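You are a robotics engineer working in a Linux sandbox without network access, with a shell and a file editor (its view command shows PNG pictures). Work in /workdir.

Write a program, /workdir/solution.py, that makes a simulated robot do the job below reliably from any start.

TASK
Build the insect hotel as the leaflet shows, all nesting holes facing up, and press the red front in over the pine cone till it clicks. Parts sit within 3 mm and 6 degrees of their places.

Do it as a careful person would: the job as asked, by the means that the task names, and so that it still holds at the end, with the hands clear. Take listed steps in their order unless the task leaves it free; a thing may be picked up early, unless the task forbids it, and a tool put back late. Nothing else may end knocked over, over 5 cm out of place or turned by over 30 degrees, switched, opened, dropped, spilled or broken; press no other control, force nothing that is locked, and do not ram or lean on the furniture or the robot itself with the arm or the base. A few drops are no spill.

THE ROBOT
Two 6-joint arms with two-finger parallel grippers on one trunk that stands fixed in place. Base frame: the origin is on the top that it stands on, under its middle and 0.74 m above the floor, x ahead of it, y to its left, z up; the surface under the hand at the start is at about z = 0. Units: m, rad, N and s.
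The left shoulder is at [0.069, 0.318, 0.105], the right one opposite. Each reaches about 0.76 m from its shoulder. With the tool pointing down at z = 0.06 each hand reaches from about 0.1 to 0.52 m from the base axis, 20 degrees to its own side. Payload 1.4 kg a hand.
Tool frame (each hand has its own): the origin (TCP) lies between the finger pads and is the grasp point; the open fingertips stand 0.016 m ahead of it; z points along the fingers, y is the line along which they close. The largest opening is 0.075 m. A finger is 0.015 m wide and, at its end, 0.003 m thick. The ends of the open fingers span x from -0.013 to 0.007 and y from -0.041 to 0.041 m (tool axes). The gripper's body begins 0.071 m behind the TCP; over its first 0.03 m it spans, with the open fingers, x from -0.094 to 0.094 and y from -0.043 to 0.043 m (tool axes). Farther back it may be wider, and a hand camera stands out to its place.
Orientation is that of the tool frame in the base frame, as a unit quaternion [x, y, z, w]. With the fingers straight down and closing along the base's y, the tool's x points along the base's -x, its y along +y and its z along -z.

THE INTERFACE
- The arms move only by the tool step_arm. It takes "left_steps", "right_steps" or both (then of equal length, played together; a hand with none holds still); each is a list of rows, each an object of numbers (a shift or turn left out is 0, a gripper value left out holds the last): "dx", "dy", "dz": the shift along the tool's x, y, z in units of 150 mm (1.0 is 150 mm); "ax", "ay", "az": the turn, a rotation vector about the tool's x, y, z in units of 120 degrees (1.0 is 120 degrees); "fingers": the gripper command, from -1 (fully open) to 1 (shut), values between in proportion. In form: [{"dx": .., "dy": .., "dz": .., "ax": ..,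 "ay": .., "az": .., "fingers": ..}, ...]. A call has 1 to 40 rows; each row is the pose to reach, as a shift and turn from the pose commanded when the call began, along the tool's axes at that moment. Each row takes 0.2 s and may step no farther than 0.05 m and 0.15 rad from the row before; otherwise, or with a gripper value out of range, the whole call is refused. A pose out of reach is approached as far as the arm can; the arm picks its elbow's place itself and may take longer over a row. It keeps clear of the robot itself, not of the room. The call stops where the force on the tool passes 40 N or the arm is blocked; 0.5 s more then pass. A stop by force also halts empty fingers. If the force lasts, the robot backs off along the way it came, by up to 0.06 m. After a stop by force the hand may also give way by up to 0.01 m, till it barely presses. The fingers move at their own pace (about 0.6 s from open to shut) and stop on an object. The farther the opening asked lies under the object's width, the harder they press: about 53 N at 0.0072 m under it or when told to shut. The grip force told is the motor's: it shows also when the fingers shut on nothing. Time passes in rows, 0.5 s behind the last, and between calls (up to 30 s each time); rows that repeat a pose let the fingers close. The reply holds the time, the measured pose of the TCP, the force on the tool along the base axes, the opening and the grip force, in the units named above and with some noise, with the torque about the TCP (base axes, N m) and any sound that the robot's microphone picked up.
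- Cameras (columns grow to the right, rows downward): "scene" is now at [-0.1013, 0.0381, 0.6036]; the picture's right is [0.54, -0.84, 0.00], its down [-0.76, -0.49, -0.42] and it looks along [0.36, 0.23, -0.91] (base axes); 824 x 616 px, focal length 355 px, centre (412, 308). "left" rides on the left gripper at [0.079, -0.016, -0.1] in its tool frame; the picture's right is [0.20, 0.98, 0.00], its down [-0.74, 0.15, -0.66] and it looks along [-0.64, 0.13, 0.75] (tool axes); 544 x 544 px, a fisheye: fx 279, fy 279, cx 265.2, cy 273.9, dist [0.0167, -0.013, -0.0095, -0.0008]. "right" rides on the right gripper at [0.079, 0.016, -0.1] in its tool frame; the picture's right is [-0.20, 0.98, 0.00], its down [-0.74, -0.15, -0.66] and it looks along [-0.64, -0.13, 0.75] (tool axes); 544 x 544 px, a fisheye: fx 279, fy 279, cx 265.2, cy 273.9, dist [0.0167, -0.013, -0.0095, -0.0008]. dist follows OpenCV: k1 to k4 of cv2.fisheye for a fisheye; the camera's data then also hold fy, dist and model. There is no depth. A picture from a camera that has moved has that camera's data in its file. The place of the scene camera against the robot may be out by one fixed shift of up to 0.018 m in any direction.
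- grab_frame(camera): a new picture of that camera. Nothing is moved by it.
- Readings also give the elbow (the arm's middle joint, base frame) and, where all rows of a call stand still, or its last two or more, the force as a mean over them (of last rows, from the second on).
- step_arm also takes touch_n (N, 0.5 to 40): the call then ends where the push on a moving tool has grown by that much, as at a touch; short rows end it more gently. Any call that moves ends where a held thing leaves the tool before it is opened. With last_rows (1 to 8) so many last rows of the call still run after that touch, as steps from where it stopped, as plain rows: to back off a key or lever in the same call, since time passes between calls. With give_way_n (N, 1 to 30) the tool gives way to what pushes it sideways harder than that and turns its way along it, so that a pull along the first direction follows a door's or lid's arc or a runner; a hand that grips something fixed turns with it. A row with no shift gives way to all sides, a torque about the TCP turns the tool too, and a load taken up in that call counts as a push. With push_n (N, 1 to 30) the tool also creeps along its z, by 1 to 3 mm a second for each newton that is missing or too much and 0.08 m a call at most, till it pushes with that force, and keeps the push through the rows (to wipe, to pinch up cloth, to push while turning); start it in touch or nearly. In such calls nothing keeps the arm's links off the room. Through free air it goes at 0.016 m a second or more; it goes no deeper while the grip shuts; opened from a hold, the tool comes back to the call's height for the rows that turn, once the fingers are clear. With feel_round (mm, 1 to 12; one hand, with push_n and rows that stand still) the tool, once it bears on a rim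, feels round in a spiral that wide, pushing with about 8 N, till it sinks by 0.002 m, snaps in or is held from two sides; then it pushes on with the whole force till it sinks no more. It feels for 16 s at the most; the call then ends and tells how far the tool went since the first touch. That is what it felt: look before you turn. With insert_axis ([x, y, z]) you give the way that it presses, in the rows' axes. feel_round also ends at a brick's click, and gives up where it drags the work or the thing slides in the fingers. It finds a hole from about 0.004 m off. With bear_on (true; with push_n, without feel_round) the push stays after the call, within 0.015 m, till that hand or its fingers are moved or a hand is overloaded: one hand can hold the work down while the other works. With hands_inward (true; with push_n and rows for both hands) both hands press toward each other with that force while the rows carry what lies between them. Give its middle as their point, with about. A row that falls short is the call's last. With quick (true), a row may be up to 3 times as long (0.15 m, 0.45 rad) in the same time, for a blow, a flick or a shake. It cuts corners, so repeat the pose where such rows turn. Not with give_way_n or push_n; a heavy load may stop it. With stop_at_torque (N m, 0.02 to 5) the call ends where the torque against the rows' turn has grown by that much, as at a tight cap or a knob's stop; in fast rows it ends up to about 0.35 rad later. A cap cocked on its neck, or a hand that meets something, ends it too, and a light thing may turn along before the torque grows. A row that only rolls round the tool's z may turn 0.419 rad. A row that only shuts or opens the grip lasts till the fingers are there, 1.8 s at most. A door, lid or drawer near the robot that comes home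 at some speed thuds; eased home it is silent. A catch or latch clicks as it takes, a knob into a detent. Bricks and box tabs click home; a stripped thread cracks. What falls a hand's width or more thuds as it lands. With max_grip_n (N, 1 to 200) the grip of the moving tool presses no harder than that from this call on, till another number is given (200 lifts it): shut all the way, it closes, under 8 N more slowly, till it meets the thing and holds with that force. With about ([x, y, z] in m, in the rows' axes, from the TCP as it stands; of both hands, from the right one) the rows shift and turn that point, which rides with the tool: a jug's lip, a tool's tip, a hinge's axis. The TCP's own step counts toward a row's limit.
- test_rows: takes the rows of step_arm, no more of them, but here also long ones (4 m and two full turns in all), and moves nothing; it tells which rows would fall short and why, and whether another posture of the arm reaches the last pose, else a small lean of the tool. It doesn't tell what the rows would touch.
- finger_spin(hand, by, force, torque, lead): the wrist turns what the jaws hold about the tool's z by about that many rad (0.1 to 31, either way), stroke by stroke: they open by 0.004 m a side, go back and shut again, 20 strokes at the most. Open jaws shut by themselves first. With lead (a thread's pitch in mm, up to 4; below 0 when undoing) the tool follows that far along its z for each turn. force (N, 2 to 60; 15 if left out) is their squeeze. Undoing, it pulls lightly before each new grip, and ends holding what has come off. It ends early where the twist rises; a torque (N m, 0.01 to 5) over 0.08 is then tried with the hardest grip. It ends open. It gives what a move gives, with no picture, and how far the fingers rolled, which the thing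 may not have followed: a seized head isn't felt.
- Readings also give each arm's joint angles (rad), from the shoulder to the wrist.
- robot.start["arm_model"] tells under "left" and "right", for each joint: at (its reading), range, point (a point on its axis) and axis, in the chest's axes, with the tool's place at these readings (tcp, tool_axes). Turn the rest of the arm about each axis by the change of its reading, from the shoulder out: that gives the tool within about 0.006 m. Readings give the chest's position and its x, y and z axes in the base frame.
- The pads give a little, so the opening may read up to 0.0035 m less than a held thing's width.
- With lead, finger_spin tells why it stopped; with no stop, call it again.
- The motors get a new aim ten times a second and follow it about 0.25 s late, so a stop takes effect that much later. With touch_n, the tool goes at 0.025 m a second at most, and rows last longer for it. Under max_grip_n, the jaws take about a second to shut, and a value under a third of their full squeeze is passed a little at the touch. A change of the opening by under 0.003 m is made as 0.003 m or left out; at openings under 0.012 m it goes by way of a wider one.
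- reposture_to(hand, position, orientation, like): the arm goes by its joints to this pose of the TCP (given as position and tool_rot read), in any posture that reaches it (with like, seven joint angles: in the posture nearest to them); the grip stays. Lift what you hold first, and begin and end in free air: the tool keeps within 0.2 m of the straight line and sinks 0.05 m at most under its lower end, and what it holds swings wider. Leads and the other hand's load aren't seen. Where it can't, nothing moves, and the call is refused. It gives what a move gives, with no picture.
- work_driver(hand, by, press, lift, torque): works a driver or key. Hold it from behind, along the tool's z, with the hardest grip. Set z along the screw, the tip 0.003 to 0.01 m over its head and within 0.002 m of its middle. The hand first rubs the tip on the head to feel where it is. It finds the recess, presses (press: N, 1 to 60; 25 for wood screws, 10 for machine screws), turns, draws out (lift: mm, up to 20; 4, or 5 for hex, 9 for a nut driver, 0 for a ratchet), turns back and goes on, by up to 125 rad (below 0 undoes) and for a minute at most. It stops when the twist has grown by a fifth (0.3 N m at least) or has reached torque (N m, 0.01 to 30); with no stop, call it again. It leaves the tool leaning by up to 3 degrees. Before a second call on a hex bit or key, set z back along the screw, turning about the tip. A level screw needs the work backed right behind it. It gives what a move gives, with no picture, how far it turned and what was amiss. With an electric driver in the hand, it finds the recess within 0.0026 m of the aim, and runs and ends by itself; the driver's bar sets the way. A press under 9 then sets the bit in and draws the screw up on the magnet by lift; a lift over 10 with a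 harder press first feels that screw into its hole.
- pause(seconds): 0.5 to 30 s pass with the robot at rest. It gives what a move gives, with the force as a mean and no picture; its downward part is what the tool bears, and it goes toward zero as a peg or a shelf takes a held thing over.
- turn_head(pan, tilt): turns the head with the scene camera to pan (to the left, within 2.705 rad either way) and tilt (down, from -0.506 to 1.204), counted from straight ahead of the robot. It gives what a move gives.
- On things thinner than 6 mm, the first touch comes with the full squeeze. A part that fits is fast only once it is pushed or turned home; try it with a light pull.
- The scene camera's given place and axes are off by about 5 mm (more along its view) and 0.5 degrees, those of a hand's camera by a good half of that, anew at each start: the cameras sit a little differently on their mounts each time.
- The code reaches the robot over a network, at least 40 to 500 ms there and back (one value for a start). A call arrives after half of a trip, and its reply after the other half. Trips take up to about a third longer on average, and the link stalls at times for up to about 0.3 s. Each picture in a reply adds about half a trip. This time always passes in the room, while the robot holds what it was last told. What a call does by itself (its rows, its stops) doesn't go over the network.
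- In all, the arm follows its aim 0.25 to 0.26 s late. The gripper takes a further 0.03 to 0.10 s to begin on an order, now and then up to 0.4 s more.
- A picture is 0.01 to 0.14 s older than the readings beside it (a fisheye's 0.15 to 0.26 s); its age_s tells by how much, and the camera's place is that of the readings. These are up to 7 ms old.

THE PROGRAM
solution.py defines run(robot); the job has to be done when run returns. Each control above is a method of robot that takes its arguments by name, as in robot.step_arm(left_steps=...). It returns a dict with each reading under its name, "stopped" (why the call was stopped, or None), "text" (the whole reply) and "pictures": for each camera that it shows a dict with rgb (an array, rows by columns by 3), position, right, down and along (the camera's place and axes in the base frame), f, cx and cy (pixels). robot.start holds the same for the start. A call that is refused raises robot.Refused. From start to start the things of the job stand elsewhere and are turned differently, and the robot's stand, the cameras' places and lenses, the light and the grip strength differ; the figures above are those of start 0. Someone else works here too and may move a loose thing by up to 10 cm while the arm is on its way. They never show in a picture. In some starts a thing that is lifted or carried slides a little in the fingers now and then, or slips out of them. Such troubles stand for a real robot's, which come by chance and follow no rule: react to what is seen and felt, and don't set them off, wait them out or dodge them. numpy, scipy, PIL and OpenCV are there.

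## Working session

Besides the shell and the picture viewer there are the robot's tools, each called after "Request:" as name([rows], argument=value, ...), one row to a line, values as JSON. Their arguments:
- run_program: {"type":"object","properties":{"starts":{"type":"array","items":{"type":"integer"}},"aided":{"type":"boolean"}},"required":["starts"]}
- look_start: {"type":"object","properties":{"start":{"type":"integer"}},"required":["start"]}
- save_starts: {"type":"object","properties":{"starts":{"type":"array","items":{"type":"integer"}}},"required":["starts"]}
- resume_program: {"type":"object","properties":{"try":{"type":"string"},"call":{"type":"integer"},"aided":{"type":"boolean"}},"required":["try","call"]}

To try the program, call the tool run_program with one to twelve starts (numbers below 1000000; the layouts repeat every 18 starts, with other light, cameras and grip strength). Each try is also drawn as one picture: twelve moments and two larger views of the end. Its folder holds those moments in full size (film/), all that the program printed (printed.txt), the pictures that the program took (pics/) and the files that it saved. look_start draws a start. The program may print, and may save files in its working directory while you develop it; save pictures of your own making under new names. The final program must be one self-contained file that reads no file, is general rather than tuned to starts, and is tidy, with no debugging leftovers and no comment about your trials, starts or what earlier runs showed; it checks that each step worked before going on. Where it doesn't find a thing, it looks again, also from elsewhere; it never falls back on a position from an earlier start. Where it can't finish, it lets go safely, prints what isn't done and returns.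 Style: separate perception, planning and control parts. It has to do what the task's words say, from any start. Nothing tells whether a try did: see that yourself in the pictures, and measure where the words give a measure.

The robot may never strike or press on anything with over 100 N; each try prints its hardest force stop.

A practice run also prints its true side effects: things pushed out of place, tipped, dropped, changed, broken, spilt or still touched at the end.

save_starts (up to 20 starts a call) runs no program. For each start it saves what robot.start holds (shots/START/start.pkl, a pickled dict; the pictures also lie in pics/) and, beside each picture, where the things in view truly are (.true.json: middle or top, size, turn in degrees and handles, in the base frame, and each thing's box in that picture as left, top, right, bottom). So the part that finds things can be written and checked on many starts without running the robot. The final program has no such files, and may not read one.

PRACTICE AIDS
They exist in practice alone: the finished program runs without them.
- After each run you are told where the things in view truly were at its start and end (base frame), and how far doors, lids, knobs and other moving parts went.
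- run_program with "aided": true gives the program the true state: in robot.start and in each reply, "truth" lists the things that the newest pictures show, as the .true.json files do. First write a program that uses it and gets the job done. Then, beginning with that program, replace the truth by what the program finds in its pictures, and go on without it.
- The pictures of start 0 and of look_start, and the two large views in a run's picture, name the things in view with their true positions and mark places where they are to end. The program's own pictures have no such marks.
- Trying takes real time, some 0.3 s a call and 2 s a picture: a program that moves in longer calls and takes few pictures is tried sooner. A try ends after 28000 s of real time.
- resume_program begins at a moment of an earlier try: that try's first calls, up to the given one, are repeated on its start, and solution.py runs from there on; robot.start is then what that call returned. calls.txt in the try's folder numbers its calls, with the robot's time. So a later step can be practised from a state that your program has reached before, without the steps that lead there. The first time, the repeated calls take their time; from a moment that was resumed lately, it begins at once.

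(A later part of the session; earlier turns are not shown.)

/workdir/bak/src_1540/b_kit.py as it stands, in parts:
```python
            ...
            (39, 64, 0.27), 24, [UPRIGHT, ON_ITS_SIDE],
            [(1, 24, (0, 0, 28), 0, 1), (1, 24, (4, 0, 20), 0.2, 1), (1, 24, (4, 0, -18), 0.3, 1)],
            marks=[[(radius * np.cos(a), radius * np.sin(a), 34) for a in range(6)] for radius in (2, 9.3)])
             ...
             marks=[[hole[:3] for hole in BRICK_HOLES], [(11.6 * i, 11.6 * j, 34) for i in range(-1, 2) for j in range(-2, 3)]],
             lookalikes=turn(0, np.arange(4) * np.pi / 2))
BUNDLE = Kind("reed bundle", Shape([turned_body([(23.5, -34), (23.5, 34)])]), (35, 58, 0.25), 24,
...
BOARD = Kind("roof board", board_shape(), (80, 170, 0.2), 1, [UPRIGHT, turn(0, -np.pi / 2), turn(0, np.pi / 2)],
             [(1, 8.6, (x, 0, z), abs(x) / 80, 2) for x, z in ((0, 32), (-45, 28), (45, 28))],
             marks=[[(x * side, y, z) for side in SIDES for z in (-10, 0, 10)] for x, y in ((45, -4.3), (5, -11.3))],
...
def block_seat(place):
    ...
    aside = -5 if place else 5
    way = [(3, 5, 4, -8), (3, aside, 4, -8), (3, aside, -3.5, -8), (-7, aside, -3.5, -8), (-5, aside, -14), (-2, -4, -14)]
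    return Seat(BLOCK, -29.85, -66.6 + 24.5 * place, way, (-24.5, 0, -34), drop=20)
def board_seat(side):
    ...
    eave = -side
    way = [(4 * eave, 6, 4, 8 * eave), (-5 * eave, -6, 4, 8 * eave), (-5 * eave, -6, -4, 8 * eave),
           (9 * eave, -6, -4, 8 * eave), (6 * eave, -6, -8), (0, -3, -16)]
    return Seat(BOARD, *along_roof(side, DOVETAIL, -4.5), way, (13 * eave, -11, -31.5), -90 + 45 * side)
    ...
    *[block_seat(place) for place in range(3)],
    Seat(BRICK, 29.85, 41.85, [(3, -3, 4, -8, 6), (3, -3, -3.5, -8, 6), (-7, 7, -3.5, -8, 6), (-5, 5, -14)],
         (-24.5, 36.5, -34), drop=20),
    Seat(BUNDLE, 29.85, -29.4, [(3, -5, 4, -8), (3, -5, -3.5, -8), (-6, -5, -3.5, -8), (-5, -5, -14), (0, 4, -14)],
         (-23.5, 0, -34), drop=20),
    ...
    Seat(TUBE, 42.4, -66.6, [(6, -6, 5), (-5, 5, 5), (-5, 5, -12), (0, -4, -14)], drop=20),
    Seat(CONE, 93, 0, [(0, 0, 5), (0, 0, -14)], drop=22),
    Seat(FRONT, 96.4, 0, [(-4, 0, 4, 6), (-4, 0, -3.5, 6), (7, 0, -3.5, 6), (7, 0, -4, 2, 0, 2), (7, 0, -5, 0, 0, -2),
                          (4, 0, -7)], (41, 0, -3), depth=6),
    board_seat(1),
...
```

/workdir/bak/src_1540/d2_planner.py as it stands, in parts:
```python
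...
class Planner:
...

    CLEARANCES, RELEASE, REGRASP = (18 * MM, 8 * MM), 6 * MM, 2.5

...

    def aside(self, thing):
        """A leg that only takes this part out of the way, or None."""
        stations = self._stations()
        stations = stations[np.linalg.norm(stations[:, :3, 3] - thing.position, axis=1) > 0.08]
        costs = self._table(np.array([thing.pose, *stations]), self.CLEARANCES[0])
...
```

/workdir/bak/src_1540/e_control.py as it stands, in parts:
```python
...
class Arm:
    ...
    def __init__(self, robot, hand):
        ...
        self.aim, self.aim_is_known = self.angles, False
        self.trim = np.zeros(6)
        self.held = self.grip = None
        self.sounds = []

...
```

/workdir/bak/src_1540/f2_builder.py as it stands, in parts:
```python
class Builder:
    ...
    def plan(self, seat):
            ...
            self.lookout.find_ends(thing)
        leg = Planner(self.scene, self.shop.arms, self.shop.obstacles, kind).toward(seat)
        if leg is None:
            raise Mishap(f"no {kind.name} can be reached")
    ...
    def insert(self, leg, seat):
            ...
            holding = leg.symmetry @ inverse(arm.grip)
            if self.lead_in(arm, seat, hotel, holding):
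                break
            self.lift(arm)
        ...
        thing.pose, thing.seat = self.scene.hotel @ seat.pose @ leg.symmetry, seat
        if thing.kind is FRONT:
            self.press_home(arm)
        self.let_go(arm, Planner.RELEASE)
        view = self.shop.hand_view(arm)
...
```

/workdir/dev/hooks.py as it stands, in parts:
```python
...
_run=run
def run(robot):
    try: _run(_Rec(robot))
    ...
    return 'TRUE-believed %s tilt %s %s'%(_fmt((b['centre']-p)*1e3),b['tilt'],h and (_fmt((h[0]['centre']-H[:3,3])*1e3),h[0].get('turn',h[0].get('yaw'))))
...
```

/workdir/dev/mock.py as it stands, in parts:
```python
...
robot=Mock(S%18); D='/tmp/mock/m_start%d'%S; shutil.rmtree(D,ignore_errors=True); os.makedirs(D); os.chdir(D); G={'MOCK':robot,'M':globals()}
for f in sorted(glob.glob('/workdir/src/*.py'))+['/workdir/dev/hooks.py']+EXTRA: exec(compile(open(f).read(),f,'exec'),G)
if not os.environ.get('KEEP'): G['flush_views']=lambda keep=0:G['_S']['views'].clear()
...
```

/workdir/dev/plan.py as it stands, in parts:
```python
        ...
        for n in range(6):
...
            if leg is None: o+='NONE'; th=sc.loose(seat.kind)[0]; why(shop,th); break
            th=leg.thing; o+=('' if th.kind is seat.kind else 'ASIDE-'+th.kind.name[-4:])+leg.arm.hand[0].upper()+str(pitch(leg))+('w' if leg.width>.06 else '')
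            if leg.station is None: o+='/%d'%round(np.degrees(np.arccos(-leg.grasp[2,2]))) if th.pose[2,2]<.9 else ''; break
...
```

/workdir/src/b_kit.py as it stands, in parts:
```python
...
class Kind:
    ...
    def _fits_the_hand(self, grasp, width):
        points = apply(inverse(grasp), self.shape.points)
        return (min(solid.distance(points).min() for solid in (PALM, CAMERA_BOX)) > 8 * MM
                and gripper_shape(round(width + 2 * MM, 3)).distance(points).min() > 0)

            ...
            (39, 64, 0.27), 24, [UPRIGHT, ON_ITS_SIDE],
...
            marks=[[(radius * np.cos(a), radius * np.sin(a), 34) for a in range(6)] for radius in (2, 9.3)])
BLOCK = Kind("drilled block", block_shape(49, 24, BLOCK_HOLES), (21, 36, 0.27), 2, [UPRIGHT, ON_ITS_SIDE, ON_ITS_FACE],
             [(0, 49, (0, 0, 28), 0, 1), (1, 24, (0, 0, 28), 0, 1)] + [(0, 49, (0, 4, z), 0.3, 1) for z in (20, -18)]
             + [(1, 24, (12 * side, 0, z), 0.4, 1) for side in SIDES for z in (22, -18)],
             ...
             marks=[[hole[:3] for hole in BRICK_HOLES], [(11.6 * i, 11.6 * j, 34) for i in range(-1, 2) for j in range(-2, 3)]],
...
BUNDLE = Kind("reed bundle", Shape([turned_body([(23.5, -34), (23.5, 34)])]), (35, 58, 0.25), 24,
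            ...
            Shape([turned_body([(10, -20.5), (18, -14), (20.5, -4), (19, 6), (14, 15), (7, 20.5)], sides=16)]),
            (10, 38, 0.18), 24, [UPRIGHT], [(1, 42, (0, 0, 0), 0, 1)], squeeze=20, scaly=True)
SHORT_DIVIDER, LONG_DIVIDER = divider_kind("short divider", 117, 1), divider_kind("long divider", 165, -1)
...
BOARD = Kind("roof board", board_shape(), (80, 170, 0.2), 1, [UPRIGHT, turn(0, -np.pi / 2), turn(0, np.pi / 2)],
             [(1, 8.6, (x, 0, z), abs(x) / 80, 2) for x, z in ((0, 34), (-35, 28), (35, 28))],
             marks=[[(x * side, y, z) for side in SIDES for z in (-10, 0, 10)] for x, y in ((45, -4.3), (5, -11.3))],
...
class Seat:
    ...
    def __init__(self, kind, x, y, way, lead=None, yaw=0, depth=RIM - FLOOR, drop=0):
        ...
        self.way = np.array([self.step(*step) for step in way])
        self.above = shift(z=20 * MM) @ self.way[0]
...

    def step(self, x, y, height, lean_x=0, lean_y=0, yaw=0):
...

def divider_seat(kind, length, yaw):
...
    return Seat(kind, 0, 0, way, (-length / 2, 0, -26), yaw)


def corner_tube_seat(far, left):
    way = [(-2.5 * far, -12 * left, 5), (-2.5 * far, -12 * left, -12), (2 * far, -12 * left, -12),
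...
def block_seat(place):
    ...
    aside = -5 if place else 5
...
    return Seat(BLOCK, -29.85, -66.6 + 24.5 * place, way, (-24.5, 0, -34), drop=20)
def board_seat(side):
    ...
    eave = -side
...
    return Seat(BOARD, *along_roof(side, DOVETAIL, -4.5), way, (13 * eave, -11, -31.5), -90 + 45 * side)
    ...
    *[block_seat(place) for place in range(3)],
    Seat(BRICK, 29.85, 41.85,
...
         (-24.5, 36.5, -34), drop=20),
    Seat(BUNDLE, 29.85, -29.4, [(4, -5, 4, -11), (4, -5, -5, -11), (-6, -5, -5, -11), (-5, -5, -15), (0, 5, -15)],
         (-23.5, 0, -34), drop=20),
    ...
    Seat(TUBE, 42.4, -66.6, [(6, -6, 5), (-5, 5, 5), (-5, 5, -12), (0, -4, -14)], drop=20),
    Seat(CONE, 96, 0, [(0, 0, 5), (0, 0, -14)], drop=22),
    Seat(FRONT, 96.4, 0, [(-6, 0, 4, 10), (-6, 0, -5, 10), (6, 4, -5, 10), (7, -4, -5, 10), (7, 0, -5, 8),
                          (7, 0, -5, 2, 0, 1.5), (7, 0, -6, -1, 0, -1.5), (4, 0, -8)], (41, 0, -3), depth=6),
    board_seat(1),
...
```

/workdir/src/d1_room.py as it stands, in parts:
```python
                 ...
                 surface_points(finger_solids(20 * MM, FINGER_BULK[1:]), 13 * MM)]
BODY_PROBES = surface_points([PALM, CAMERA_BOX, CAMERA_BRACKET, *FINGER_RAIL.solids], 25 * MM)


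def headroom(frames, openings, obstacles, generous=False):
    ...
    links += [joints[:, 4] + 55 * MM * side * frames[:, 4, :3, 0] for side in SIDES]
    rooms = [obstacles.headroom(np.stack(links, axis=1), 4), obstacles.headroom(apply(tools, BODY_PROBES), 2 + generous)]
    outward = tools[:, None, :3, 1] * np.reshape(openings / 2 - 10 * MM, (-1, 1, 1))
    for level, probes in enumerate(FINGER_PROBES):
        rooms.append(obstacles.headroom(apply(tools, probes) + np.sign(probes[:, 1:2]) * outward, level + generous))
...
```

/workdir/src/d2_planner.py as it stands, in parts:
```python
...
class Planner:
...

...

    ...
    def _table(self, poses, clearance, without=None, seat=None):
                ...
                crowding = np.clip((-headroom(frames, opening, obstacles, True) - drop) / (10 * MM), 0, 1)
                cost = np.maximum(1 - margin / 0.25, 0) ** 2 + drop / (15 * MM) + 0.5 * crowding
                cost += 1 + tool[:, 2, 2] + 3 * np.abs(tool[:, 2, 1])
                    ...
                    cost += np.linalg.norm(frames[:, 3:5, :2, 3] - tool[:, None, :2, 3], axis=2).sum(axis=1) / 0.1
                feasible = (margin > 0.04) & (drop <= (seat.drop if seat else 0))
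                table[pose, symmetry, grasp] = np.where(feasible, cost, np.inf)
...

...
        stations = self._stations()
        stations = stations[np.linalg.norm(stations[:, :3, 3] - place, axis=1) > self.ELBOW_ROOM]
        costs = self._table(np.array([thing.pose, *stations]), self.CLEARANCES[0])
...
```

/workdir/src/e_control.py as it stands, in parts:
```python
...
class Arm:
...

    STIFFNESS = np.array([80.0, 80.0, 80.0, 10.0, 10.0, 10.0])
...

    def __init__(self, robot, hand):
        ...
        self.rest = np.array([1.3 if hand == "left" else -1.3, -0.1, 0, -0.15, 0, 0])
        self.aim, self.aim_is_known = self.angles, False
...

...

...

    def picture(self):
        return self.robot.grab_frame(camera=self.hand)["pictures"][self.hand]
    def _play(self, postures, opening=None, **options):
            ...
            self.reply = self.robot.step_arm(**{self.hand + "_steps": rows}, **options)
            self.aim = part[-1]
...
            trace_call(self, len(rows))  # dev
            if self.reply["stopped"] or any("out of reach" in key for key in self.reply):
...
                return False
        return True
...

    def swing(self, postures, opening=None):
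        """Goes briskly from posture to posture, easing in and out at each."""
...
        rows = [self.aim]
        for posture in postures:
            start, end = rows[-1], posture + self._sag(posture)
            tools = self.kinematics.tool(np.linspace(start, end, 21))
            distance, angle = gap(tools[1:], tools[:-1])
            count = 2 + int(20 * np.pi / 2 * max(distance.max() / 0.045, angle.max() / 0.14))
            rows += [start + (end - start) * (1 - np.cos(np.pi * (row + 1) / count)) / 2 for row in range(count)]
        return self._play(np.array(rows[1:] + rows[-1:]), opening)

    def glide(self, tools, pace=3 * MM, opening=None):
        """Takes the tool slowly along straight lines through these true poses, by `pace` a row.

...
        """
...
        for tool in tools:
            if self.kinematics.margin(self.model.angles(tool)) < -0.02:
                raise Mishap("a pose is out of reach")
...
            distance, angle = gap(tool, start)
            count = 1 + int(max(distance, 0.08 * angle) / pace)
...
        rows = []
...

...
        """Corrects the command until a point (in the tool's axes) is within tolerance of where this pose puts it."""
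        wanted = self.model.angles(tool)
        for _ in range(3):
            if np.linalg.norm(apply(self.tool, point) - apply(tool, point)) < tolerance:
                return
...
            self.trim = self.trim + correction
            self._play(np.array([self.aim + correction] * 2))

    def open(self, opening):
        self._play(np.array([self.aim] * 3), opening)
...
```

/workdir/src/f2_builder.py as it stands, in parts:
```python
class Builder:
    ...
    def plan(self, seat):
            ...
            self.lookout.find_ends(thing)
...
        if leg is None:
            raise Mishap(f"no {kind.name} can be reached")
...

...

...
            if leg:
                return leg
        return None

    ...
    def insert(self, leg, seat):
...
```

```bash
cd /workdir && python - <<'EOF'
import re
def sub(path, old, new):
    s=open(path).read(); assert s.count(old)==1,(path,old,s.count(old)); open(path,'w').write(s.replace(old,new))
K='src/b_kit.py'
sub(K,'''[(1, 24, (0, 0, 28), 0, 1), (1, 24, (4, 0, 20), 0.2, 1), (1, 24, (4, 0, -18), 0.3, 1)],''',
'''[(1, 24, (0, 0, 28), 0, 1)] + [(1, 24, (x, 0, 23 * end), x * x / 60, 1) for x in (4, 7) for end in SIDES],''')
sub(K,'''             lookalikes=turn(0, np.arange(4) * np.pi / 2))''','''             lookalikes=turn(0, np.arange(4) * np.pi / 2), weight=3.2)''')
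sub(K,'((0, 32), (-45, 28), (45, 28))','((0, 34), (-35, 28), (35, 28))')
s=open(K).read()
a=s.index('def divider_seat'); b=s.index('def corner_tube_seat')
s=s[:a]+'''def divider_seat(kind, length, yaw):
    """One end, turned so that an edge leads, slides along the wall into its groove. Then the other end seeks its own."""
    way = [(9, -4, 4, -7, 0, 10), (9, -4, -5, -7, 0, 10), (-2, -4, -5, -7, 0, 10), (-2, 7, -5, -7, 0, 10),
           (-7, 2, -5, -7, 0, 6), (-7, -3, -5, -6), (-6, 0, -5, 1), (-6, 0, -5, 1, 0, 3.5), (-6, 0, -5, 1, 0, -3.5),
           (-5, 0, -7, 1), (-3, 3 if yaw else -3, -16)]
    return Seat(kind, 0, 0, way, (-length / 2, 0, -26), yaw)


'''+s[b:]
open(K,'w').write(s)
sub(K,'''way = [(3, 5, 4, -8), (3, aside, 4, -8), (3, aside, -3.5, -8), (-7, aside, -3.5, -8), (-5, aside, -14), (-2, -4, -14)]''',
'''way = [(4, 5, 4, -11), (4, aside, 4, -11), (4, aside, -5, -11), (-7, aside, -5, -11), (-5, aside, -15), (-2, -4, -15)]''')
sub(K,'''    way = [(4 * eave, 6, 4, 8 * eave), (-5 * eave, -6, 4, 8 * eave), (-5 * eave, -6, -4, 8 * eave),
           (9 * eave, -6, -4, 8 * eave), (6 * eave, -6, -8), (0, -3, -16)]''',
'''    way = [(4 * eave, 6, 3.5), (-5 * eave, -5, 3.5), (-4 * eave, -4, -3, 8 * eave), (9 * eave, -5, -3, 8 * eave),
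           (6 * eave, -5, -8), (0, -3, -16)]''')
sub(K,'''[(3, -3, 4, -8, 6), (3, -3, -3.5, -8, 6), (-7, 7, -3.5, -8, 6), (-5, 5, -14)],
         (-24.5, 36.5, -34), drop=20),''','''
         [(4, -4, 4, -12, 9), (4, -4, -6, -12, 9), (-8, 4, -6, -12, 9), (-5, 8, -6, -12, 9), (-7, 7, -8, -3, 2), (-4, 4, -16)],
         (-24.5, 36.5, -34), drop=20),''')
sub(K,'Seat(BRICK, 29.85, 41.85, \n','Seat(BRICK, 29.85, 41.85,\n')
sub(K,'''[(3, -5, 4, -8), (3, -5, -3.5, -8), (-6, -5, -3.5, -8), (-5, -5, -14), (0, 4, -14)]''','''[(4, -5, 4, -11), (4, -5, -5, -11), (-6, -5, -5, -11), (-5, -5, -15), (0, 5, -15)]''')
sub(K,'Seat(CONE, 93, 0','Seat(CONE, 96, 0')
sub(K,'''[(-4, 0, 4, 6), (-4, 0, -3.5, 6), (7, 0, -3.5, 6), (7, 0, -4, 2, 0, 2), (7, 0, -5, 0, 0, -2),
                          (4, 0, -7)]''','''[(-6, 0, 4, 10), (-6, 0, -5, 10), (6, 4, -5, 10), (7, -4, -5, 10), (7, 0, -5, 8),
                          (7, 0, -5, 2, 0, 1.5), (7, 0, -6, -1, 0, -1.5), (4, 0, -8)]''')
sub(K,'''        self.above = shift(z=20 * MM) @ self.way[0]
''','''        self.above = shift(z=20 * MM) @ self.way[0]
        self.home = self.step(way[-1][0] / 2, way[-1][1] / 2, -depth)
''')

C='src/e_control.py'
s=open(C).read()
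a=s.index('    def swing('); b=s.index('    def open(')
s=s[:a]+'''    def swing(self, postures, opening=None):
        """Goes briskly from posture to posture, easing in and out at each."""
        self.trim, self.drag = np.zeros(6), np.zeros(6)
        rows = [self.aim]
        for posture in postures:
            start, end = rows[-1], posture + self._sag(posture)
            tools = self.kinematics.tool(np.linspace(start, end, 21))
            distance, angle = gap(tools[1:], tools[:-1])
            count = 2 + int(20 * np.pi / 2 * max(distance.max() / 0.045, angle.max() / 0.14))
            rows += [start + (end - start) * (1 - np.cos(np.pi * (row + 1) / count)) / 2 for row in range(count)]
        return self._play(np.array(rows[1:] + rows[-1:]), opening)

    def glide(self, tools, pace=3 * MM, opening=None):
        """Takes the tool slowly along straight lines through these true poses, by `pace` a row.

        Each joint is commanded ahead by as much as its friction holds it back.
        """
        postures = [self.aim - self.trim - self._sag(self.aim) - self.FRICTION * self.drag]
        for tool in tools:
            if self.kinematics.margin(self.model.angles(tool)) < -0.02:
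                raise Mishap("a pose is out of reach")
            start = self.model.tool(postures[-1])
            distance, angle = gap(tool, start)
            count = 1 + int(max(distance, 0.08 * angle) / pace)
            postures += list(self.model.angles(nudged(start, np.outer(np.arange(1, count + 1) / count, difference(tool, start)))))
        rows = []
        for before, posture in zip(postures, postures[1:]):
            self.drag = np.clip(self.drag + (posture - before) / 0.003, -1, 1)
            rows.append(posture + self.trim + self._sag(posture) + self.FRICTION * self.drag)
        return self._play(np.array(rows + rows[-1:]), opening)

    def settle(self, tool, point, tolerance=2 * MM):
        """Corrects the command until a point (in the tool's axes) is within tolerance of where this pose puts it."""
        wanted = self.model.angles(tool)
        for _ in range(3):
            if np.linalg.norm(apply(self.tool, point) - apply(tool, point)) < tolerance:
                return
            correction = np.clip(0.6 * (wanted - self.angles), -0.02, 0.02)
            self.trim = self.trim + correction
            self._play(np.array([self.aim + correction] * 2))

'''+s[b:]
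open(C,'w').write(s)
sub(C,'''10.0, 10.0, 10.0])
''','''10.0, 10.0, 10.0])
    FRICTION = np.array([3.0, 4.5, 4.0, 4.0, 4.5, 4.0]) / 1000
''')
sub(C,'''        self.trim = np.zeros(6)
        self.held = self.grip = None
        self.sounds = []''','''        self.trim, self.drag = np.zeros(6), np.zeros(6)
        self.held = self.grip = self.source = None
        self.sounds = ""''')
sub(C,'''            self.aim = part[-1]
''','''            self.aim = part[-1]
            self.sounds += str(self.reply.get("heard") or "")
''')
sub(C,'''                self.aim, self.aim_is_known = self.angles, False
                return False''','''                self.aim, self.aim_is_known, self.drag = self.angles, False, np.zeros(6)
                return False''')

B='src/f2_builder.py'
s=open(B).read()
a=s.index('    def lead_in('); b=s.index('def run(')
s=s[:a]+'''    def lead_in(self, arm, seat, hotel, holding):
        """Takes the load along the seat's way and down. Tells whether it went in."""
        lead, way, home = (inverse(holding) @ seat.lead)[:3, 3], hotel @ seat.way @ holding, hotel @ seat.home @ holding
        frames = arm.model.frames(arm.model.angles(self.scene.hotel @ seat.pose @ holding)[None])
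        room = headroom(frames, arm.opening + 2 * MM + Planner.RELEASE, self.shop.obstacles(arm, arm.held))[0]
        end = shift(z=np.clip(-room, -2 * MM, seat.drop)) @ home

        def has_reached(tool):
            self.check_hold(arm)
            log("  reached", (apply(arm.tool, lead) - apply(hotel @ seat.pose @ holding, lead)) * 1e3, (apply(tool, lead) - apply(hotel @ seat.pose @ holding, lead)) * 1e3, difference(arm.tool, tool)[3:] * 1e3, arm.reply[arm.hand + "_wrist_force"])  # dev
            return apply(arm.tool, lead)[2] < max(apply(tool, lead)[2], apply(home, lead)[2]) + 4.5 * MM

        arm.glide(way[:1], 4 * MM)
        log("  start", (apply(arm.tool, lead) - apply(way[0], lead)) * 1e3, "room", room * 1e3)  # dev
        arm.settle(way[0], lead)
        for step in way[1:-1] if STEPWISE(seat) else []:  # dev
            arm.glide([step], 2.5 * MM)  # dev
            log("  step", (apply(arm.tool, lead) - apply(hotel @ seat.pose @ holding, lead)) * 1e3, (apply(step, lead) - apply(hotel @ seat.pose @ holding, lead)) * 1e3, difference(arm.tool, step)[3:] * 1e3)  # dev
            way = way[-2:]  # dev
        arm.glide(way[1:], 2.5 * MM)
        if not has_reached(way[-1]):
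            return False
        arm.glide([end], 4 * MM)
        for _ in range(3):
            if has_reached(end):
                return True
            self.jiggle(arm, end)
        return has_reached(end)

    def jiggle(self, arm, end):
        """Frees a load that has stuck on its way down: circles with a light push, then goes on."""
        height = arm.tool[2, 3] - end[2, 3]
        circle = [nudged(end, [7 * MM * np.cos(a), 7 * MM * np.sin(a), height - a * MM / 2, 0, 0, 0]) for a in range(13)]
        arm.glide(circle + [end], 4 * MM)

    def press_home(self, arm):
        """Presses the front down, harder each time, until it clicks. Tells whether it did."""
        angles, point = arm.angles, arm.grip[:3, 3]
        for force in (15, 24, 33, 42, 50):
            if arm.has_heard_a_click():
                break
            arm.bear_down(angles, point, [(0, 0, -force)])
            log("  press", force, difference(arm.kinematics.tool(arm.angles), arm.kinematics.tool(angles)) * 1e3, arm.reply[arm.hand + "_wrist_force"])  # dev
        arm.bear_down(arm.angles, point, [(0, 0, 0)])
        return arm.has_heard_a_click()


'''+s[b:]
open(B,'w').write(s)
sub(B,'''            if self.lead_in(arm, seat, hotel, holding):
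                break''','''            arm.sounds = ""
            if self.lead_in(arm, seat, hotel, holding) and (thing.kind is not FRONT or self.press_home(arm)):
                break''')
sub(B,'''        if thing.kind is FRONT:
            self.press_home(arm)
''','')
sub(C,'''    def picture(self):''','''    def has_heard_a_click(self):
        return "snap" in self.sounds or "click" in self.sounds

    def picture(self):''')
sub(B,'''        leg = Planner(self.scene, self.shop.arms, self.shop.obstacles, kind).toward(seat)
        if leg is None:''','''        leg = self.planner(kind).toward(seat) or self.make_room(seat)
        if leg is None:''')
sub(B,'''    def reachable(self''','''    def planner(self, kind):
        return Planner(self.scene, self.shop.arms, self.shop.obstacles, kind)

    def make_room(self, seat):
        """A leg that takes away the nearest neighbour of a part that the hands can't get at, or None."""
        pairs = [(np.linalg.norm(other.position - thing.position), thing, other)
                 for thing, other in itertools.product(self.scene.loose(seat.kind), self.scene.loose()) if other is not thing]
        for distance, thing, other in sorted(pairs, key=lambda pair: pair[0]):
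            leg = distance < Planner.ELBOW_ROOM and self.planner(other.kind).aside(other, thing.position)
            if leg:
                return leg
        return None

    def reachable(self''')
P='src/d2_planner.py'
sub(P,'''CLEARANCES, RELEASE, REGRASP = (18 * MM, 8 * MM), 6 * MM, 2.5''','''CLEARANCES, RELEASE, ELBOW_ROOM, REGRASP = (18 * MM, 8 * MM), 6 * MM, 0.16, 2.5''')
sub(P,'''    def aside(self, thing):
        """A leg that only takes this part out of the way, or None."""''','''    def aside(self, thing, place):
        """A leg that only takes this part well away from a place, or None."""''')
sub(P,'''stations[:, :3, 3] - thing.position, axis=1) > 0.08]''','''stations[:, :3, 3] - place, axis=1) > self.ELBOW_ROOM]''')
open('dev/hooks.py','a').write('''def STEPWISE(seat): return False
''')
sub('dev/plan.py','''leg=Planner(sc,shop.arms,shop.obstacles,seat.kind).toward(seat)''','''B=Builder(shop,None); leg=B.planner(seat.kind).toward(seat) or B.make_room(seat)''')
sub('dev/plan.py','''th=leg.thing; o+=leg''','''th=leg.thing; o+=('' if th.kind is seat.kind else 'ASIDE-'+th.kind.name[-4:])+leg''')
EOF
(python dev/plan.py 0 1 5 7 8 > /tmp/a.txt & python dev/plan.py 9 10 11 15 > /tmp/b.txt; wait); cat /tmp/a.txt /tmp/b.txt
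```

```text
    bamboo tube <375.5 715.7 11.8 yaw84.4 lean0.9,89.1 LYING> 0
       left q [ 0.9   0.87 -0.54 -0.76 -0.31 -0.59] m 0.27 0.21 h -0.3 body 23.3 <375.8 738.8 18.3 yaw-90.9 lean0.5,30.1 DOWN>
       left q [ 0.86  0.74 -0.24 -1.08 -0.43 -0.57] m 0.42 0.38 h -0.7 body 0.7 <375.8 737.8 17.4 yaw-90.9 lean0.6,40.1 DOWN>
    pine cone <408.2 445.0 31.8 yaw-1.7 lean-0.0,0.0> 63
       left q [ 0.51  0.39  0.12 -0.52  0.   -1.82] m 0.24 0.24 h 10.8 body 48.8 <408.9 444.2 39.8 yaw-46.7 lean0.0,-0.0 DOWN>
       left q [ 0.51  0.44  0.06 -0.5   0.   -1.56] m 0.46 0.31 h 10.8 body 72.8 <408.6 444.1 39.8 yaw-61.7 lean0.0,-0.0 DOWN>
0 25s div:L10 div:L20 tub:L9 tub:L10 tub:L11 tub:L11 tub:L21 tub:L11 blo:L10 blo:L20 blo:L1 bri:L10 bun:L0 tub:L0 tub:ASIDE-rontL0>NONE con:ASIDE-rontL0>NONE fro:L10 boa:L20 boa:R10>L20
    bamboo tube <531.6 523.9 12.1 yaw-4.2 lean89.8,0.1 LYING> 0
       left q [ 0.51  0.65 -0.14 -0.98  0.25  0.45] m 0.47 0.42 h -4.1 body 19.4 <503.8 523.9 14.5 yaw-179.8 lean30.2,0.1 DOWN>
       left q [ 0.55  0.55  0.11 -1.28  0.34  0.43] m 0.59 0.55 h -4.5 body -3.2 <502.7 523.9 13.5 yaw-179.8 lean40.2,0.1 DOWN>
    pine cone <443.5 356.2 31.8 yaw0.0 lean0.0,0.0> 61
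       left q [ 0.13  0.65 -0.27 -0.38  0.    0.13] m 0.34 0.19 h 10.8 body 42.8 <442.5 356.2 39.8 yaw-180.0 lean-0.0,-0.0 DOWN>
       left q [ 0.23  0.59 -0.18 -0.42  0.   -0.82] m 0.38 0.23 h 10.8 body 24.7 <443.0 355.3 39.8 yaw-120.0 lean-0.0,-0.0 DOWN>
1 31s div:L10 div:L10 tub:L10 tub:L10 tub:L11 tub:L11 tub:L10 tub:L20/70 blo:L1 blo:L10 blo:L0 bri:L30 bun:L0 tub:L0_R30/60 tub:ASIDE-rontL1>NONE con:ASIDE-rontL0>NONE fro:L20 boa:L30 boa:R10>L20
    pine cone <457.5 194.5 31.9 yaw0.4 lean-0.0,-0.0> 63
       left q [-0.36  0.58 -0.16 -0.42 -0.    1.46] m 0.38 0.23 h 10.9 body 12.8 <457.8 195.5 39.9 yaw75.4 lean0.0,0.0 DOWN>
       left q [-0.16  0.58 -0.16 -0.42 -0.   -1.47] m 0.39 0.23 h 10.9 body 25.0 <457.3 193.6 39.9 yaw-104.6 lean0.0,0.0 DOWN>
       right q [ 1.12  1.16 -0.79 -0.85  0.76 -2.22] m -0.16 -0.16 h -31.5 body -25.2 <452.1 194.5 37.8 yaw0.4 lean50.0,0.3 DOWN>
5 25s div:R10 div:R10 tub:L10 tub:L20 tub:L11 tub:L21 tub:L21 tub:L20/70 blo:R10 blo:R10 blo:R10_R30/60 bri:R10w_L50w_L60/30 bun:L10 tub:L20/70 tub:L20_L30/60 con:ASIDE-rontL0>NONE fro:R20 boa:R0>L20 boa:R10>R20
    bamboo tube <535.7 557.0 12.1 yaw-179.8 lean88.4,1.6 LYING> 0
       left q [ 0.56  0.74 -0.28 -0.91  0.26  0.47] m 0.40 0.34 h -4.0 body 2.3 <507.8 556.2 14.6 yaw-178.4 lean29.9,0.8 DOWN>
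       left q [ 0.6   0.62 -0.02 -1.22  0.35  0.46] m 0.53 0.49 h -4.5 body -2.7 <506.8 556.2 13.6 yaw-178.4 lean39.9,1.1 DOWN>
    pine cone <457.4 395.2 32.0 yaw-2.1 lean0.1,-0.0> 64
       left q [ 0.34  0.53 -0.08 -0.45 -0.   -1.72] m 0.34 0.26 h 10.9 body 73.0 <457.9 394.3 40.0 yaw-62.1 lean-0.1,0.0 DOWN>
       left q [ 0.13  0.57 -0.15 -0.43 -0.    1.48] m 0.39 0.24 h 10.9 body 24.8 <457.2 396.1 40.0 yaw102.9 lean-0.1,0.0 DOWN>
7 29s div:L10 div:L10 tub:L10 tub:L10 tub:L11 tub:L11 tub:L10 tub:L10 blo:L1 blo:L9 blo:L0 bri:L8 bun:L0 tub:L10_R20/70 tub:ASIDE-rontL1>NONE con:ASIDE-rontL0>NONE fro:L20 boa:L30 boa:R10>L20
    bamboo tube <160.6 235.7 12.0 yaw-68.4 lean-87.5,2.5 LYING> 0
       left q [-1.08 -0.13  0.92 -0.41 -0.41 -1.07] m 0.37 0.23 h -5.1 body 11.8 <130.1 233.1 18.6 yaw172.5 lean11.2,29.0 DOWN>
       left q [ 0.04  0.14  0.75 -0.45  0.46  0.28] m 0.42 0.29 h -23.9 body -23.9 <185.7 242.0 24.8 yaw167.2 lean-21.2,-27.1 DOWN>
       right q [ 1.39  0.65 -0.06 -1.12  0.11  1.45] m 0.51 0.53 h -20.1 body -20.1 <130.1 233.1 18.6 yaw172.5 lean11.2,29.0 DOWN>
       right q [ 1.38  0.63 -0.05 -1.11  0.1   1.44] m 0.51 0.53 h -30.2 body -30.2 <134.9 229.4 24.7 yaw172.5 lean11.2,29.0 DOWN>
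    pine cone <476.3 309.1 31.9 yaw0.7 lean0.1,-0.0> 54
       left q [-0.08  0.56 -0.12 -0.43 -0.    1.74] m 0.32 0.25 h 10.9 body 24.8 <476.5 310.1 39.9 yaw75.7 lean-0.1,0.0 DOWN>
       left q [-0.08  0.6  -0.2  -0.41 -0.    1.48] m 0.37 0.22 h 10.9 body 24.7 <476.3 310.1 39.9 yaw90.7 lean-0.1,0.0 DOWN>
8 19s div:L20 div:R10 tub:L10 tub:L10 tub:L10 tub:L9 tub:L20 tub:L10 blo:L10 blo:R20 blo:R20 bri:L30 bun:L10 tub:L21 tub:NONE con:ASIDE-rontL1>NONE fro:L20 boa:L60 boa:R10>R30
    drilled block <156.9 196.4 11.7 yaw71.8 lean-71.8,18.2 LYING> 0
       left q [-0.65  0.    0.82 -0.49  0.11 -0.32] m 0.45 0.30 h -18.7 body -18.7 <132.0 204.6 19.6 yaw161.8 lean-18.8,6.2 DOWN>
       left q [-0.69 -0.17  0.87 -0.54  0.06 -0.37] m 0.50 0.37 h -26.4 body -26.4 <138.3 202.5 23.8 yaw161.8 lean-9.4,3.2 DOWN>
       right q [ 1.28  1.04 -0.84 -0.23 -0.7  -1.54] m 0.12 0.01 h -11.2 body -11.2 <135.9 203.3 17.2 yaw-18.1 lean-37.5,11.7 DOWN>
       right q [ 1.22  1.07 -0.83 -0.21 -0.87 -1.61] m 0.13 0.01 h -36.5 body -36.5 <136.7 203.0 16.1 yaw-18.1 lean-46.6,13.9 DOWN>
    pine cone <456.9 195.4 32.4 yaw-1.4 lean0.1,-0.0> 62
       left q [-0.36  0.62 -0.22 -0.39  0.    1.24] m 0.36 0.21 h 11.4 body 13.5 <456.9 196.4 40.4 yaw88.6 lean-0.1,0.0 DOWN>
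       left q [-0.15  0.54 -0.1  -0.44  0.   -1.7 ] m 0.36 0.26 h 11.4 body 73.5 <456.9 194.4 40.4 yaw-91.4 lean-0.1,0.0 DOWN>
       right q [ 1.13  1.22 -0.92 -0.75  0.77 -2.17] m -0.11 -0.11 h -29.2 body -24.5 <451.4 195.5 38.3 yaw-1.4 lean49.9,-1.0 DOWN>
       right q [ 1.04  0.95 -0.5  -1.33  0.67  0.48] m 0.29 0.24 h -36.8 body -36.8 <449.7 193.6 35.5 yaw-166.4 lean57.2,11.8 DOWN>
9 26s div:R10 div:R10 tub:L10 tub:L19 tub:L10 tub:L20 tub:L20 tub:L11 blo:R10 blo:R0 blo:ASIDE-tubeL1>NONE bri:R1>L10 bun:L10 tub:R20 tub:L30 con:ASIDE-rontL1>NONE fro:L20 boa:R1>L20 boa:R10>R20
    bamboo tube <170.3 285.5 11.1 yaw25.6 lean-87.6,-2.4 LYING> 0
       left q [-0.04  0.09  0.7  -0.44  0.03 -0.08] m 0.41 0.29 h -0.3 body 14.6 <195.0 286.5 26.0 yaw-177.6 lean-19.9,-0.8 DOWN>
       left q [ 0.16 -0.08  0.81 -0.52  0.23  0.17] m 0.49 0.37 h -2.2 body -2.2 <193.5 290.3 25.7 yaw179.8 lean-9.3,-15.2 DOWN>
       right q [ 1.18  1.19 -1.04 -0.56 -0.37  1.17] m 0.02 0.08 h -7.8 body -7.8 <194.0 278.9 24.2 yaw-172.5 lean-11.2,29.0 DOWN>
       right q [ 1.18  1.2  -1.06 -0.56 -0.37  1.17] m 0.01 0.08 h -9.4 body -8.7 <193.9 280.4 21.6 yaw-172.5 lean-11.2,29.0 DOWN>
    pine cone <468.6 55.3 30.1 yaw-5.2 lean20.6,-5.3> 13
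       left q [-0.53  0.68 -0.31 -0.7  -0.02 -0.18] m 0.38 0.31 h 5.8 body 28.8 <465.4 56.8 37.3 yaw160.4 lean16.8,-8.5 DOWN>
       left q [-0.57  0.72 -0.39 -0.61 -0.19 -0.43] m 0.34 0.25 h 5.4 body 55.6 <465.0 55.3 37.3 yaw172.5 lean19.1,0.9 DOWN>
       right q [ 0.94  0.98 -0.68 -0.42  0.49 -1.89] m 0.17 0.09 h 5.7 body 13.0 <465.9 56.6 37.5 yaw-19.2 lean26.1,-11.5 DOWN>
       right q [ 0.77  0.88 -0.64 -0.62  0.35  0.83] m 0.22 0.12 h 4.6 body 42.0 <463.8 55.5 36.6 yaw171.8 lean29.1,-0.3 DOWN>
10 20s div:R10 div:R10 tub:R20 tub:R20 tub:L21 tub:L21 tub:L21 tub:L20 blo:R0 blo:R0 blo:R11 bri:R26 bun:L20 tub:L30/60 tub:NONE con:NONE fro:L1>R20 boa:R20>L30 boa:R10>R20
    bamboo tube <522.2 385.8 23.1 yaw53.9 lean70.1,0.5> 0
       left q [ 0.25  0.46  0.16 -1.11  0.21  0.2 ] m 0.62 0.54 h -2.0 body 19.1 <497.1 385.9 18.0 yaw-178.3 lean29.9,-5.0 DOWN>
       left q [ 0.27  0.35  0.39 -1.41  0.25  0.17] m 0.74 0.67 h -2.7 body -2.7 <496.0 385.9 17.0 yaw-177.0 lean39.9,-4.7 DOWN>
    pine cone <170.0 -5.0 20.5 yaw75.0 lean0.0,0.0> 77
       left q [-1.29  0.39  0.17 -0.56  0.    0.54] m 0.53 0.38 h 11.5 body 29.5 <170.3 -4.0 28.5 yaw75.0 lean-0.0,-0.0 DOWN>
       left q [-1.34  0.34  0.25 -0.58  0.    1.02] m 0.55 0.40 h 11.5 body 13.5 <170.7 -4.3 28.5 yaw45.0 lean-0.0,-0.0 DOWN>
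       right q [ 1.35  0.19  0.44 -0.63  0.   -1.79] m 0.27 0.27 h 11.5 body 15.5 <171.0 -5.0 28.5 yaw-0.0 lean-0.0,0.0 DOWN>
       right q [ 1.35  0.23  0.39 -0.62  0.   -1.53] m 0.53 0.43 h 11.5 body 73.5 <171.0 -5.3 28.5 yaw-15.0 lean-0.0,0.0 DOWN>
11 37s div:L20 div:R10 tub:L10 tub:L11 tub:L11 tub:L11 tub:L30/60 tub:L0_L30/60 blo:L10 blo:R20 blo:R20 bri:R0>L0 bun:L10 tub:L20_L30/60 tub:ASIDE-coneL0>NONE con:NONE fro:L20 boa:L60 boa:R10>R30
    pine cone <456.7 192.4 32.4 yaw-0.9 lean-0.0,0.0> 63
       left q [-0.35  0.67 -0.3  -0.37  0.    0.97] m 0.33 0.18 h 11.4 body 25.5 <456.4 193.4 40.4 yaw104.1 lean0.0,-0.0 DOWN>
       left q [-0.16  0.54 -0.09 -0.44  0.   -1.72] m 0.34 0.26 h 11.4 body 73.4 <456.7 191.4 40.4 yaw-90.9 lean0.0,-0.0 DOWN>
       right q [ 1.13  1.19 -0.84 -0.8   0.77 -2.19] m -0.13 -0.13 h -29.8 body -24.6 <451.2 192.5 38.4 yaw-0.9 lean50.0,-0.7 DOWN>
15 23s div:R10 div:R10 tub:L10 tub:L20 tub:L11 tub:L21 tub:L21 tub:L11 blo:R10 blo:R10 blo:R11>R10 bri:R40>R30 bun:L10 tub:R30 tub:L10_L30/60 con:ASIDE-rontL0>NONE fro:L20 boa:R0>L20 boa:R10>R20
```

```bash
cd /workdir && cat > dev/ed.py <<'EOF'
import glob
def path(k): return k if '/' in k else glob.glob('/workdir/src/%s_*.py'%k)[0]
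def sub(k, old, new):
    p=path(k); s=open(p).read(); assert s.count(old)==1,(p,old,s.count(old)); open(p,'w').write(s.replace(old,new))
def between(k, a, b, new):
    p=path(k); s=open(p).read(); assert s.count(a)==1,(p,a,s.count(a)); i=s.index(a); j=s.index(b,i+1) if b else len(s); open(p,'w').write(s[:i]+new+s[j:])
EOF
python - <<'EOF'
exec(open('/workdir/dev/ed.py').read())
sub('b','x * x / 60, 1)','x * x / 60, 2)')
sub('b','(0, 4, z), 0.3, 1) for z in (20, -18)]','(0, 4, z), 0.3, 2) for z in (22, -22)]')
sub('b','''        return (min(solid.distance(points).min() for solid in (PALM, CAMERA_BOX)) > 8 * MM
''','''        off_axis = (grasp @ PINCH)[0, 3]
        if self.round and off_axis > MM and grasp[0, 2] > -0.6:
            return False
        return (min(solid.distance(points).min() for solid in (PALM, CAMERA_BOX)) > 8 * MM
''')
sub('b','[(1, 42, (0, 0, 0), 0, 1)], squeeze=20','[(1, 42, (0, 0, 2), 0, 1)], squeeze=20')
sub('b','(0, 0, -14)], drop=22)','(0, 0, -14)], drop=25)')
sub('dev/plan.py','[:2]:','[:1]:')
EOF
(python dev/plan.py 0 1 7 8 > /tmp/a.txt & python dev/plan.py 9 10 11 > /tmp/b.txt; wait); cat /tmp/a.txt /tmp/b.txt; grep -h -A3 "LEG pine" runs/013_start1[37]/log.txt | grep -v closely | cut -c1-150;  grep -h "shut" runs/013_start1[37]/log.txt | head -3
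```

```text
0 14s div:L10 div:L20 tub:L9 tub:L10 tub:L11 tub:L11 tub:L21 tub:L11 blo:L10 blo:L20 blo:L1 bri:L10 bun:L0 tub:L0 tub:L20_R30/60 con:L30 fro:L10 boa:L20 boa:R10>L20
1 18s div:L10 div:L10 tub:L10 tub:L10 tub:L11 tub:L11 tub:L10 tub:L20/70 blo:L1 blo:L10 blo:L0 bri:L30 bun:L0 tub:L0_R30/60 tub:L30_R30/60 con:L30 fro:L10 boa:L30 boa:R10>L20
7 19s div:L10 div:L10 tub:L10 tub:L10 tub:L11 tub:L11 tub:L10 tub:L10 blo:L1 blo:L9 blo:L0 bri:L8 bun:L0 tub:L10_R20/70 tub:L30_R30/60 con:L30 fro:L10 boa:L30 boa:R10>L20
    bamboo tube <160.6 235.7 12.0 yaw-68.4 lean-87.5,2.5 LYING> 0
       left q [-1.08 -0.13  0.92 -0.41 -0.41 -1.07] m 0.37 0.23 h -5.1 body 11.8 <130.1 233.1 18.6 yaw172.5 lean11.2,29.0 DOWN>
       right q [ 1.39  0.65 -0.06 -1.12  0.11  1.45] m 0.51 0.53 h -20.1 body -20.1 <130.1 233.1 18.6 yaw172.5 lean11.2,29.0 DOWN>
8 14s div:L20 div:R10 tub:L10 tub:L10 tub:L10 tub:L9 tub:L20 tub:L10 blo:L10 blo:R20 blo:R20 bri:L30 bun:L10 tub:L21 tub:NONE con:L30 fro:L21 boa:L60 boa:R10>R30
    drilled block <156.9 196.4 11.7 yaw71.8 lean-71.8,18.2 LYING> 0
       left q [-0.65  0.    0.82 -0.49  0.11 -0.32] m 0.45 0.30 h -18.7 body -18.7 <132.0 204.6 19.6 yaw161.8 lean-18.8,6.2 DOWN>
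       right q [ 1.28  1.04 -0.84 -0.23 -0.7  -1.54] m 0.12 0.01 h -11.2 body -11.2 <135.9 203.3 17.2 yaw-18.1 lean-37.5,11.7 DOWN>
9 21s div:R10 div:R10 tub:L10 tub:L19 tub:L10 tub:L20 tub:L20 tub:L11 blo:R10 blo:R0 blo:ASIDE-tubeL1>NONE bri:R1>L10 bun:L10 tub:R20 tub:L30 con:L30 fro:L20 boa:R1>L20 boa:R10>R20
    bamboo tube <170.3 285.5 11.1 yaw25.6 lean-87.6,-2.4 LYING> 0
       left q [-0.04  0.09  0.7  -0.44  0.03 -0.08] m 0.41 0.29 h -0.3 body 14.6 <195.0 286.5 26.0 yaw-177.6 lean-19.9,-0.8 DOWN>
       right q [ 1.26  0.98 -0.69 -0.67 -0.5  -1.92] m 0.14 0.13 h -0.8 body 1.4 <197.2 279.5 23.4 yaw12.8 lean-21.2,27.1 DOWN>
10 16s div:R10 div:R10 tub:R20 tub:R20 tub:L21 tub:L21 tub:L21 tub:L20 blo:R0 blo:R0 blo:R11 bri:R26 bun:L20 tub:L30/60 tub:NONE con:L19>R30 fro:L1>R20 boa:R20>L30 boa:R10>R20
11 24s div:L20 div:R10 tub:L10 tub:L11 tub:L11 tub:L11 tub:L30/60 tub:L0_L30/60 blo:L10 blo:R20 blo:R20 bri:R0>L0 bun:L10 tub:L30_R30/60 tub:L20_L30/60 con:L30 fro:L20 boa:L60 boa:R10>R30
  60  136 LEG pine cone left <466.0 395.7 31.6 yaw-2.4 lean-0.0,-0.1> grasp <462.5 396.8 38.8 yaw162.5 lean19.1,-5.8 DOWN> to None
  65  151 at grasp [-0.0 1.1 4.1] TRUE-believed [-0.35 1.21 0.61] tilt 0 []
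  66  152 shut 39.8 42 [-0.91 0.81 2.12 0.78 -1.31 -1.80]
--
  60  152 LEG pine cone left <463.8 164.6 31.8 yaw-5.0 lean-0.0,-0.0> grasp <459.0 165.0 38.2 yaw175.0 lean29.9,-2.5 DOWN> to None
  66  168 at grasp [-0.96 0.13 0.06] TRUE-believed [1.49 1.94 0.71] tilt 0 []
  67  171 shut 40.6 42 [-0.8 0.0 -2.0 1.7 -3.8 0.2]
  66  152 shut 39.8 42 [-0.91 0.81 2.12 0.78 -1.31 -1.80]
  83  175 shut 14.4 15 [-0.37 -0.58 1.56 0.26 -0.29 -0.16]
 119  236 shut 14.8 8.6 [0.1 -3.4 -4.4 -5.6 4.1 0.9]
```

```bash
cd /workdir && python - <<'EOF'
exec(open('/workdir/dev/ed.py').read())
sub('d1','''BODY_PROBES = surface_points([PALM, CAMERA_BOX, CAMERA_BRACKET, *FINGER_RAIL.solids], 25 * MM)
''','''BODY_PROBES = surface_points([PALM, CAMERA_BOX, CAMERA_BRACKET], 25 * MM)
HAND_PROBES = surface_points([PALM, CAMERA_BOX, CAMERA_BRACKET, *FINGER_RAIL.solids], 25 * MM)
''')
sub('d1','''    rooms = [obstacles.headroom(np.stack(links, axis=1), 4), obstacles.headroom(apply(tools, BODY_PROBES), 2 + generous)]
''','''    rooms = [obstacles.headroom(np.stack(links, axis=1), 4),
             obstacles.headroom(apply(tools, HAND_PROBES if generous else BODY_PROBES), 2 + generous)]
''')
sub('d2','drop / (15 * MM) + 0.5','drop / (15 * MM if seat else 0.6 * MM) + 0.5')
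sub('d2','(seat.drop if seat else 0)','(seat.drop if seat else 3 * MM)')
EOF
(python dev/plan.py 8 2 3 4 6 > /tmp/a.txt & python dev/plan.py 9 10 12 16 > /tmp/b.txt; wait); cat /tmp/a.txt /tmp/b.txt
```

```text
8 14s div:L20 div:R10 tub:L10 tub:L10 tub:L10 tub:L9 tub:L20 tub:L10 blo:L10 blo:R20 blo:R20 bri:L30 bun:L10 tub:L21 tub:R31_R30/60 con:L30 fro:L21 boa:L60 boa:R10>R30
2 11s div:R10 div:R10 tub:L10 tub:L19 tub:L11 tub:L21 tub:L21 tub:L11 blo:R10 blo:R10 blo:L10 bri:R14 bun:L10 tub:L21 tub:L20 con:L30 fro:L20 boa:R0>L20 boa:R10>R20
3 12s div:R10 div:R10 tub:L9 tub:L19 tub:L9 tub:L21 tub:R19 tub:L11 blo:R10 blo:R10 blo:R10 bri:R30 bun:L10 tub:L19 tub:L30 con:L30 fro:L20 boa:R0>L20 boa:R10>R20
4 17s div:L20 div:R10 tub:L10 tub:L10 tub:L11 tub:L11 tub:L21 tub:L11 blo:L6 blo:R19 blo:L20 bri:R2>L0 bun:L10 tub:L21 tub:L10_R30/60 con:L30 fro:L20 boa:L60 boa:R10>R30
6 22s div:R0 div:R1 tub:R10 tub:R10 tub:R21 tub:R30 tub:L30 tub:L31 blo:R1 blo:R0 blo:R1 bri:R11 bun:R20 tub:R0_R30/60 tub:L0_R20/70 con:R30 fro:L0>R20 boa:R30 boa:R10>R20
    drilled block <156.9 196.4 11.7 yaw71.8 lean-71.8,18.2 LYING> 0
       left q [-0.64  0.01  0.79 -0.47  0.11 -0.31] m 0.43 0.30 h -14.7 body -14.7 <137.7 202.7 23.6 yaw161.8 lean-18.8,6.2 DOWN>
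       right q [ 1.28  1.04 -0.84 -0.23 -0.7  -1.54] m 0.12 0.01 h -11.2 body -11.2 <135.9 203.3 17.2 yaw-18.1 lean-37.5,11.7 DOWN>
9 22s div:R10 div:R10 tub:L10 tub:L19 tub:L10 tub:L20 tub:L20 tub:L11 blo:R10 blo:R0 blo:ASIDE-tubeL1>NONE bri:R1>L10 bun:L10 tub:R20 tub:L30 con:L30 fro:L20 boa:R1>L20 boa:R10>R20
10 18s div:R10 div:R10 tub:R20 tub:R20 tub:L21 tub:L21 tub:L21 tub:L20 blo:R0 blo:R0 blo:R11 bri:R26 bun:L20 tub:L30/60 tub:L20_L30/60 con:L19>R30 fro:L1>R20 boa:R20>L30 boa:R10>R20
12 23s div:L20 div:R10 tub:L9 tub:L11 tub:L10 tub:L11 tub:L21 tub:L9 blo:L10 blo:R20 blo:L18 bri:R30w_R40w_R40/50 bun:L10 tub:L25/70 tub:L10_R30/60 con:L30 fro:L20 boa:L60 boa:R10>R30
16 14s div:R10 div:R10 tub:R20 tub:L21 tub:L20 tub:L21 tub:L20 tub:L11 blo:R10 blo:R0 blo:R10_R30/60 bri:R20 bun:L20 tub:R30/60 tub:L30/60 con:L30 fro:L30 boa:R0>L20 boa:R10>R20
```

```bash
cd /workdir && python - <<'EOF'
import cv2
im=cv2.imread('shots/9/pics/000_scene.png') 
import glob
print(glob.glob('shots/9/pics/*'))
cv2.imwrite('view/a.png',im)
EOF
```

```text
['shots/9/pics/000_scene.png', 'shots/9/pics/000_left.json', 'shots/9/pics/000_left.png', 'shots/9/pics/000_scene.json', 'shots/9/pics/000_scene.true.json', 'shots/9/pics/000_right.true.json', 'shots/9/pics/000_right.png', 'shots/9/pics/000_left.true.json', 'shots/9/pics/000_right.json']
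```

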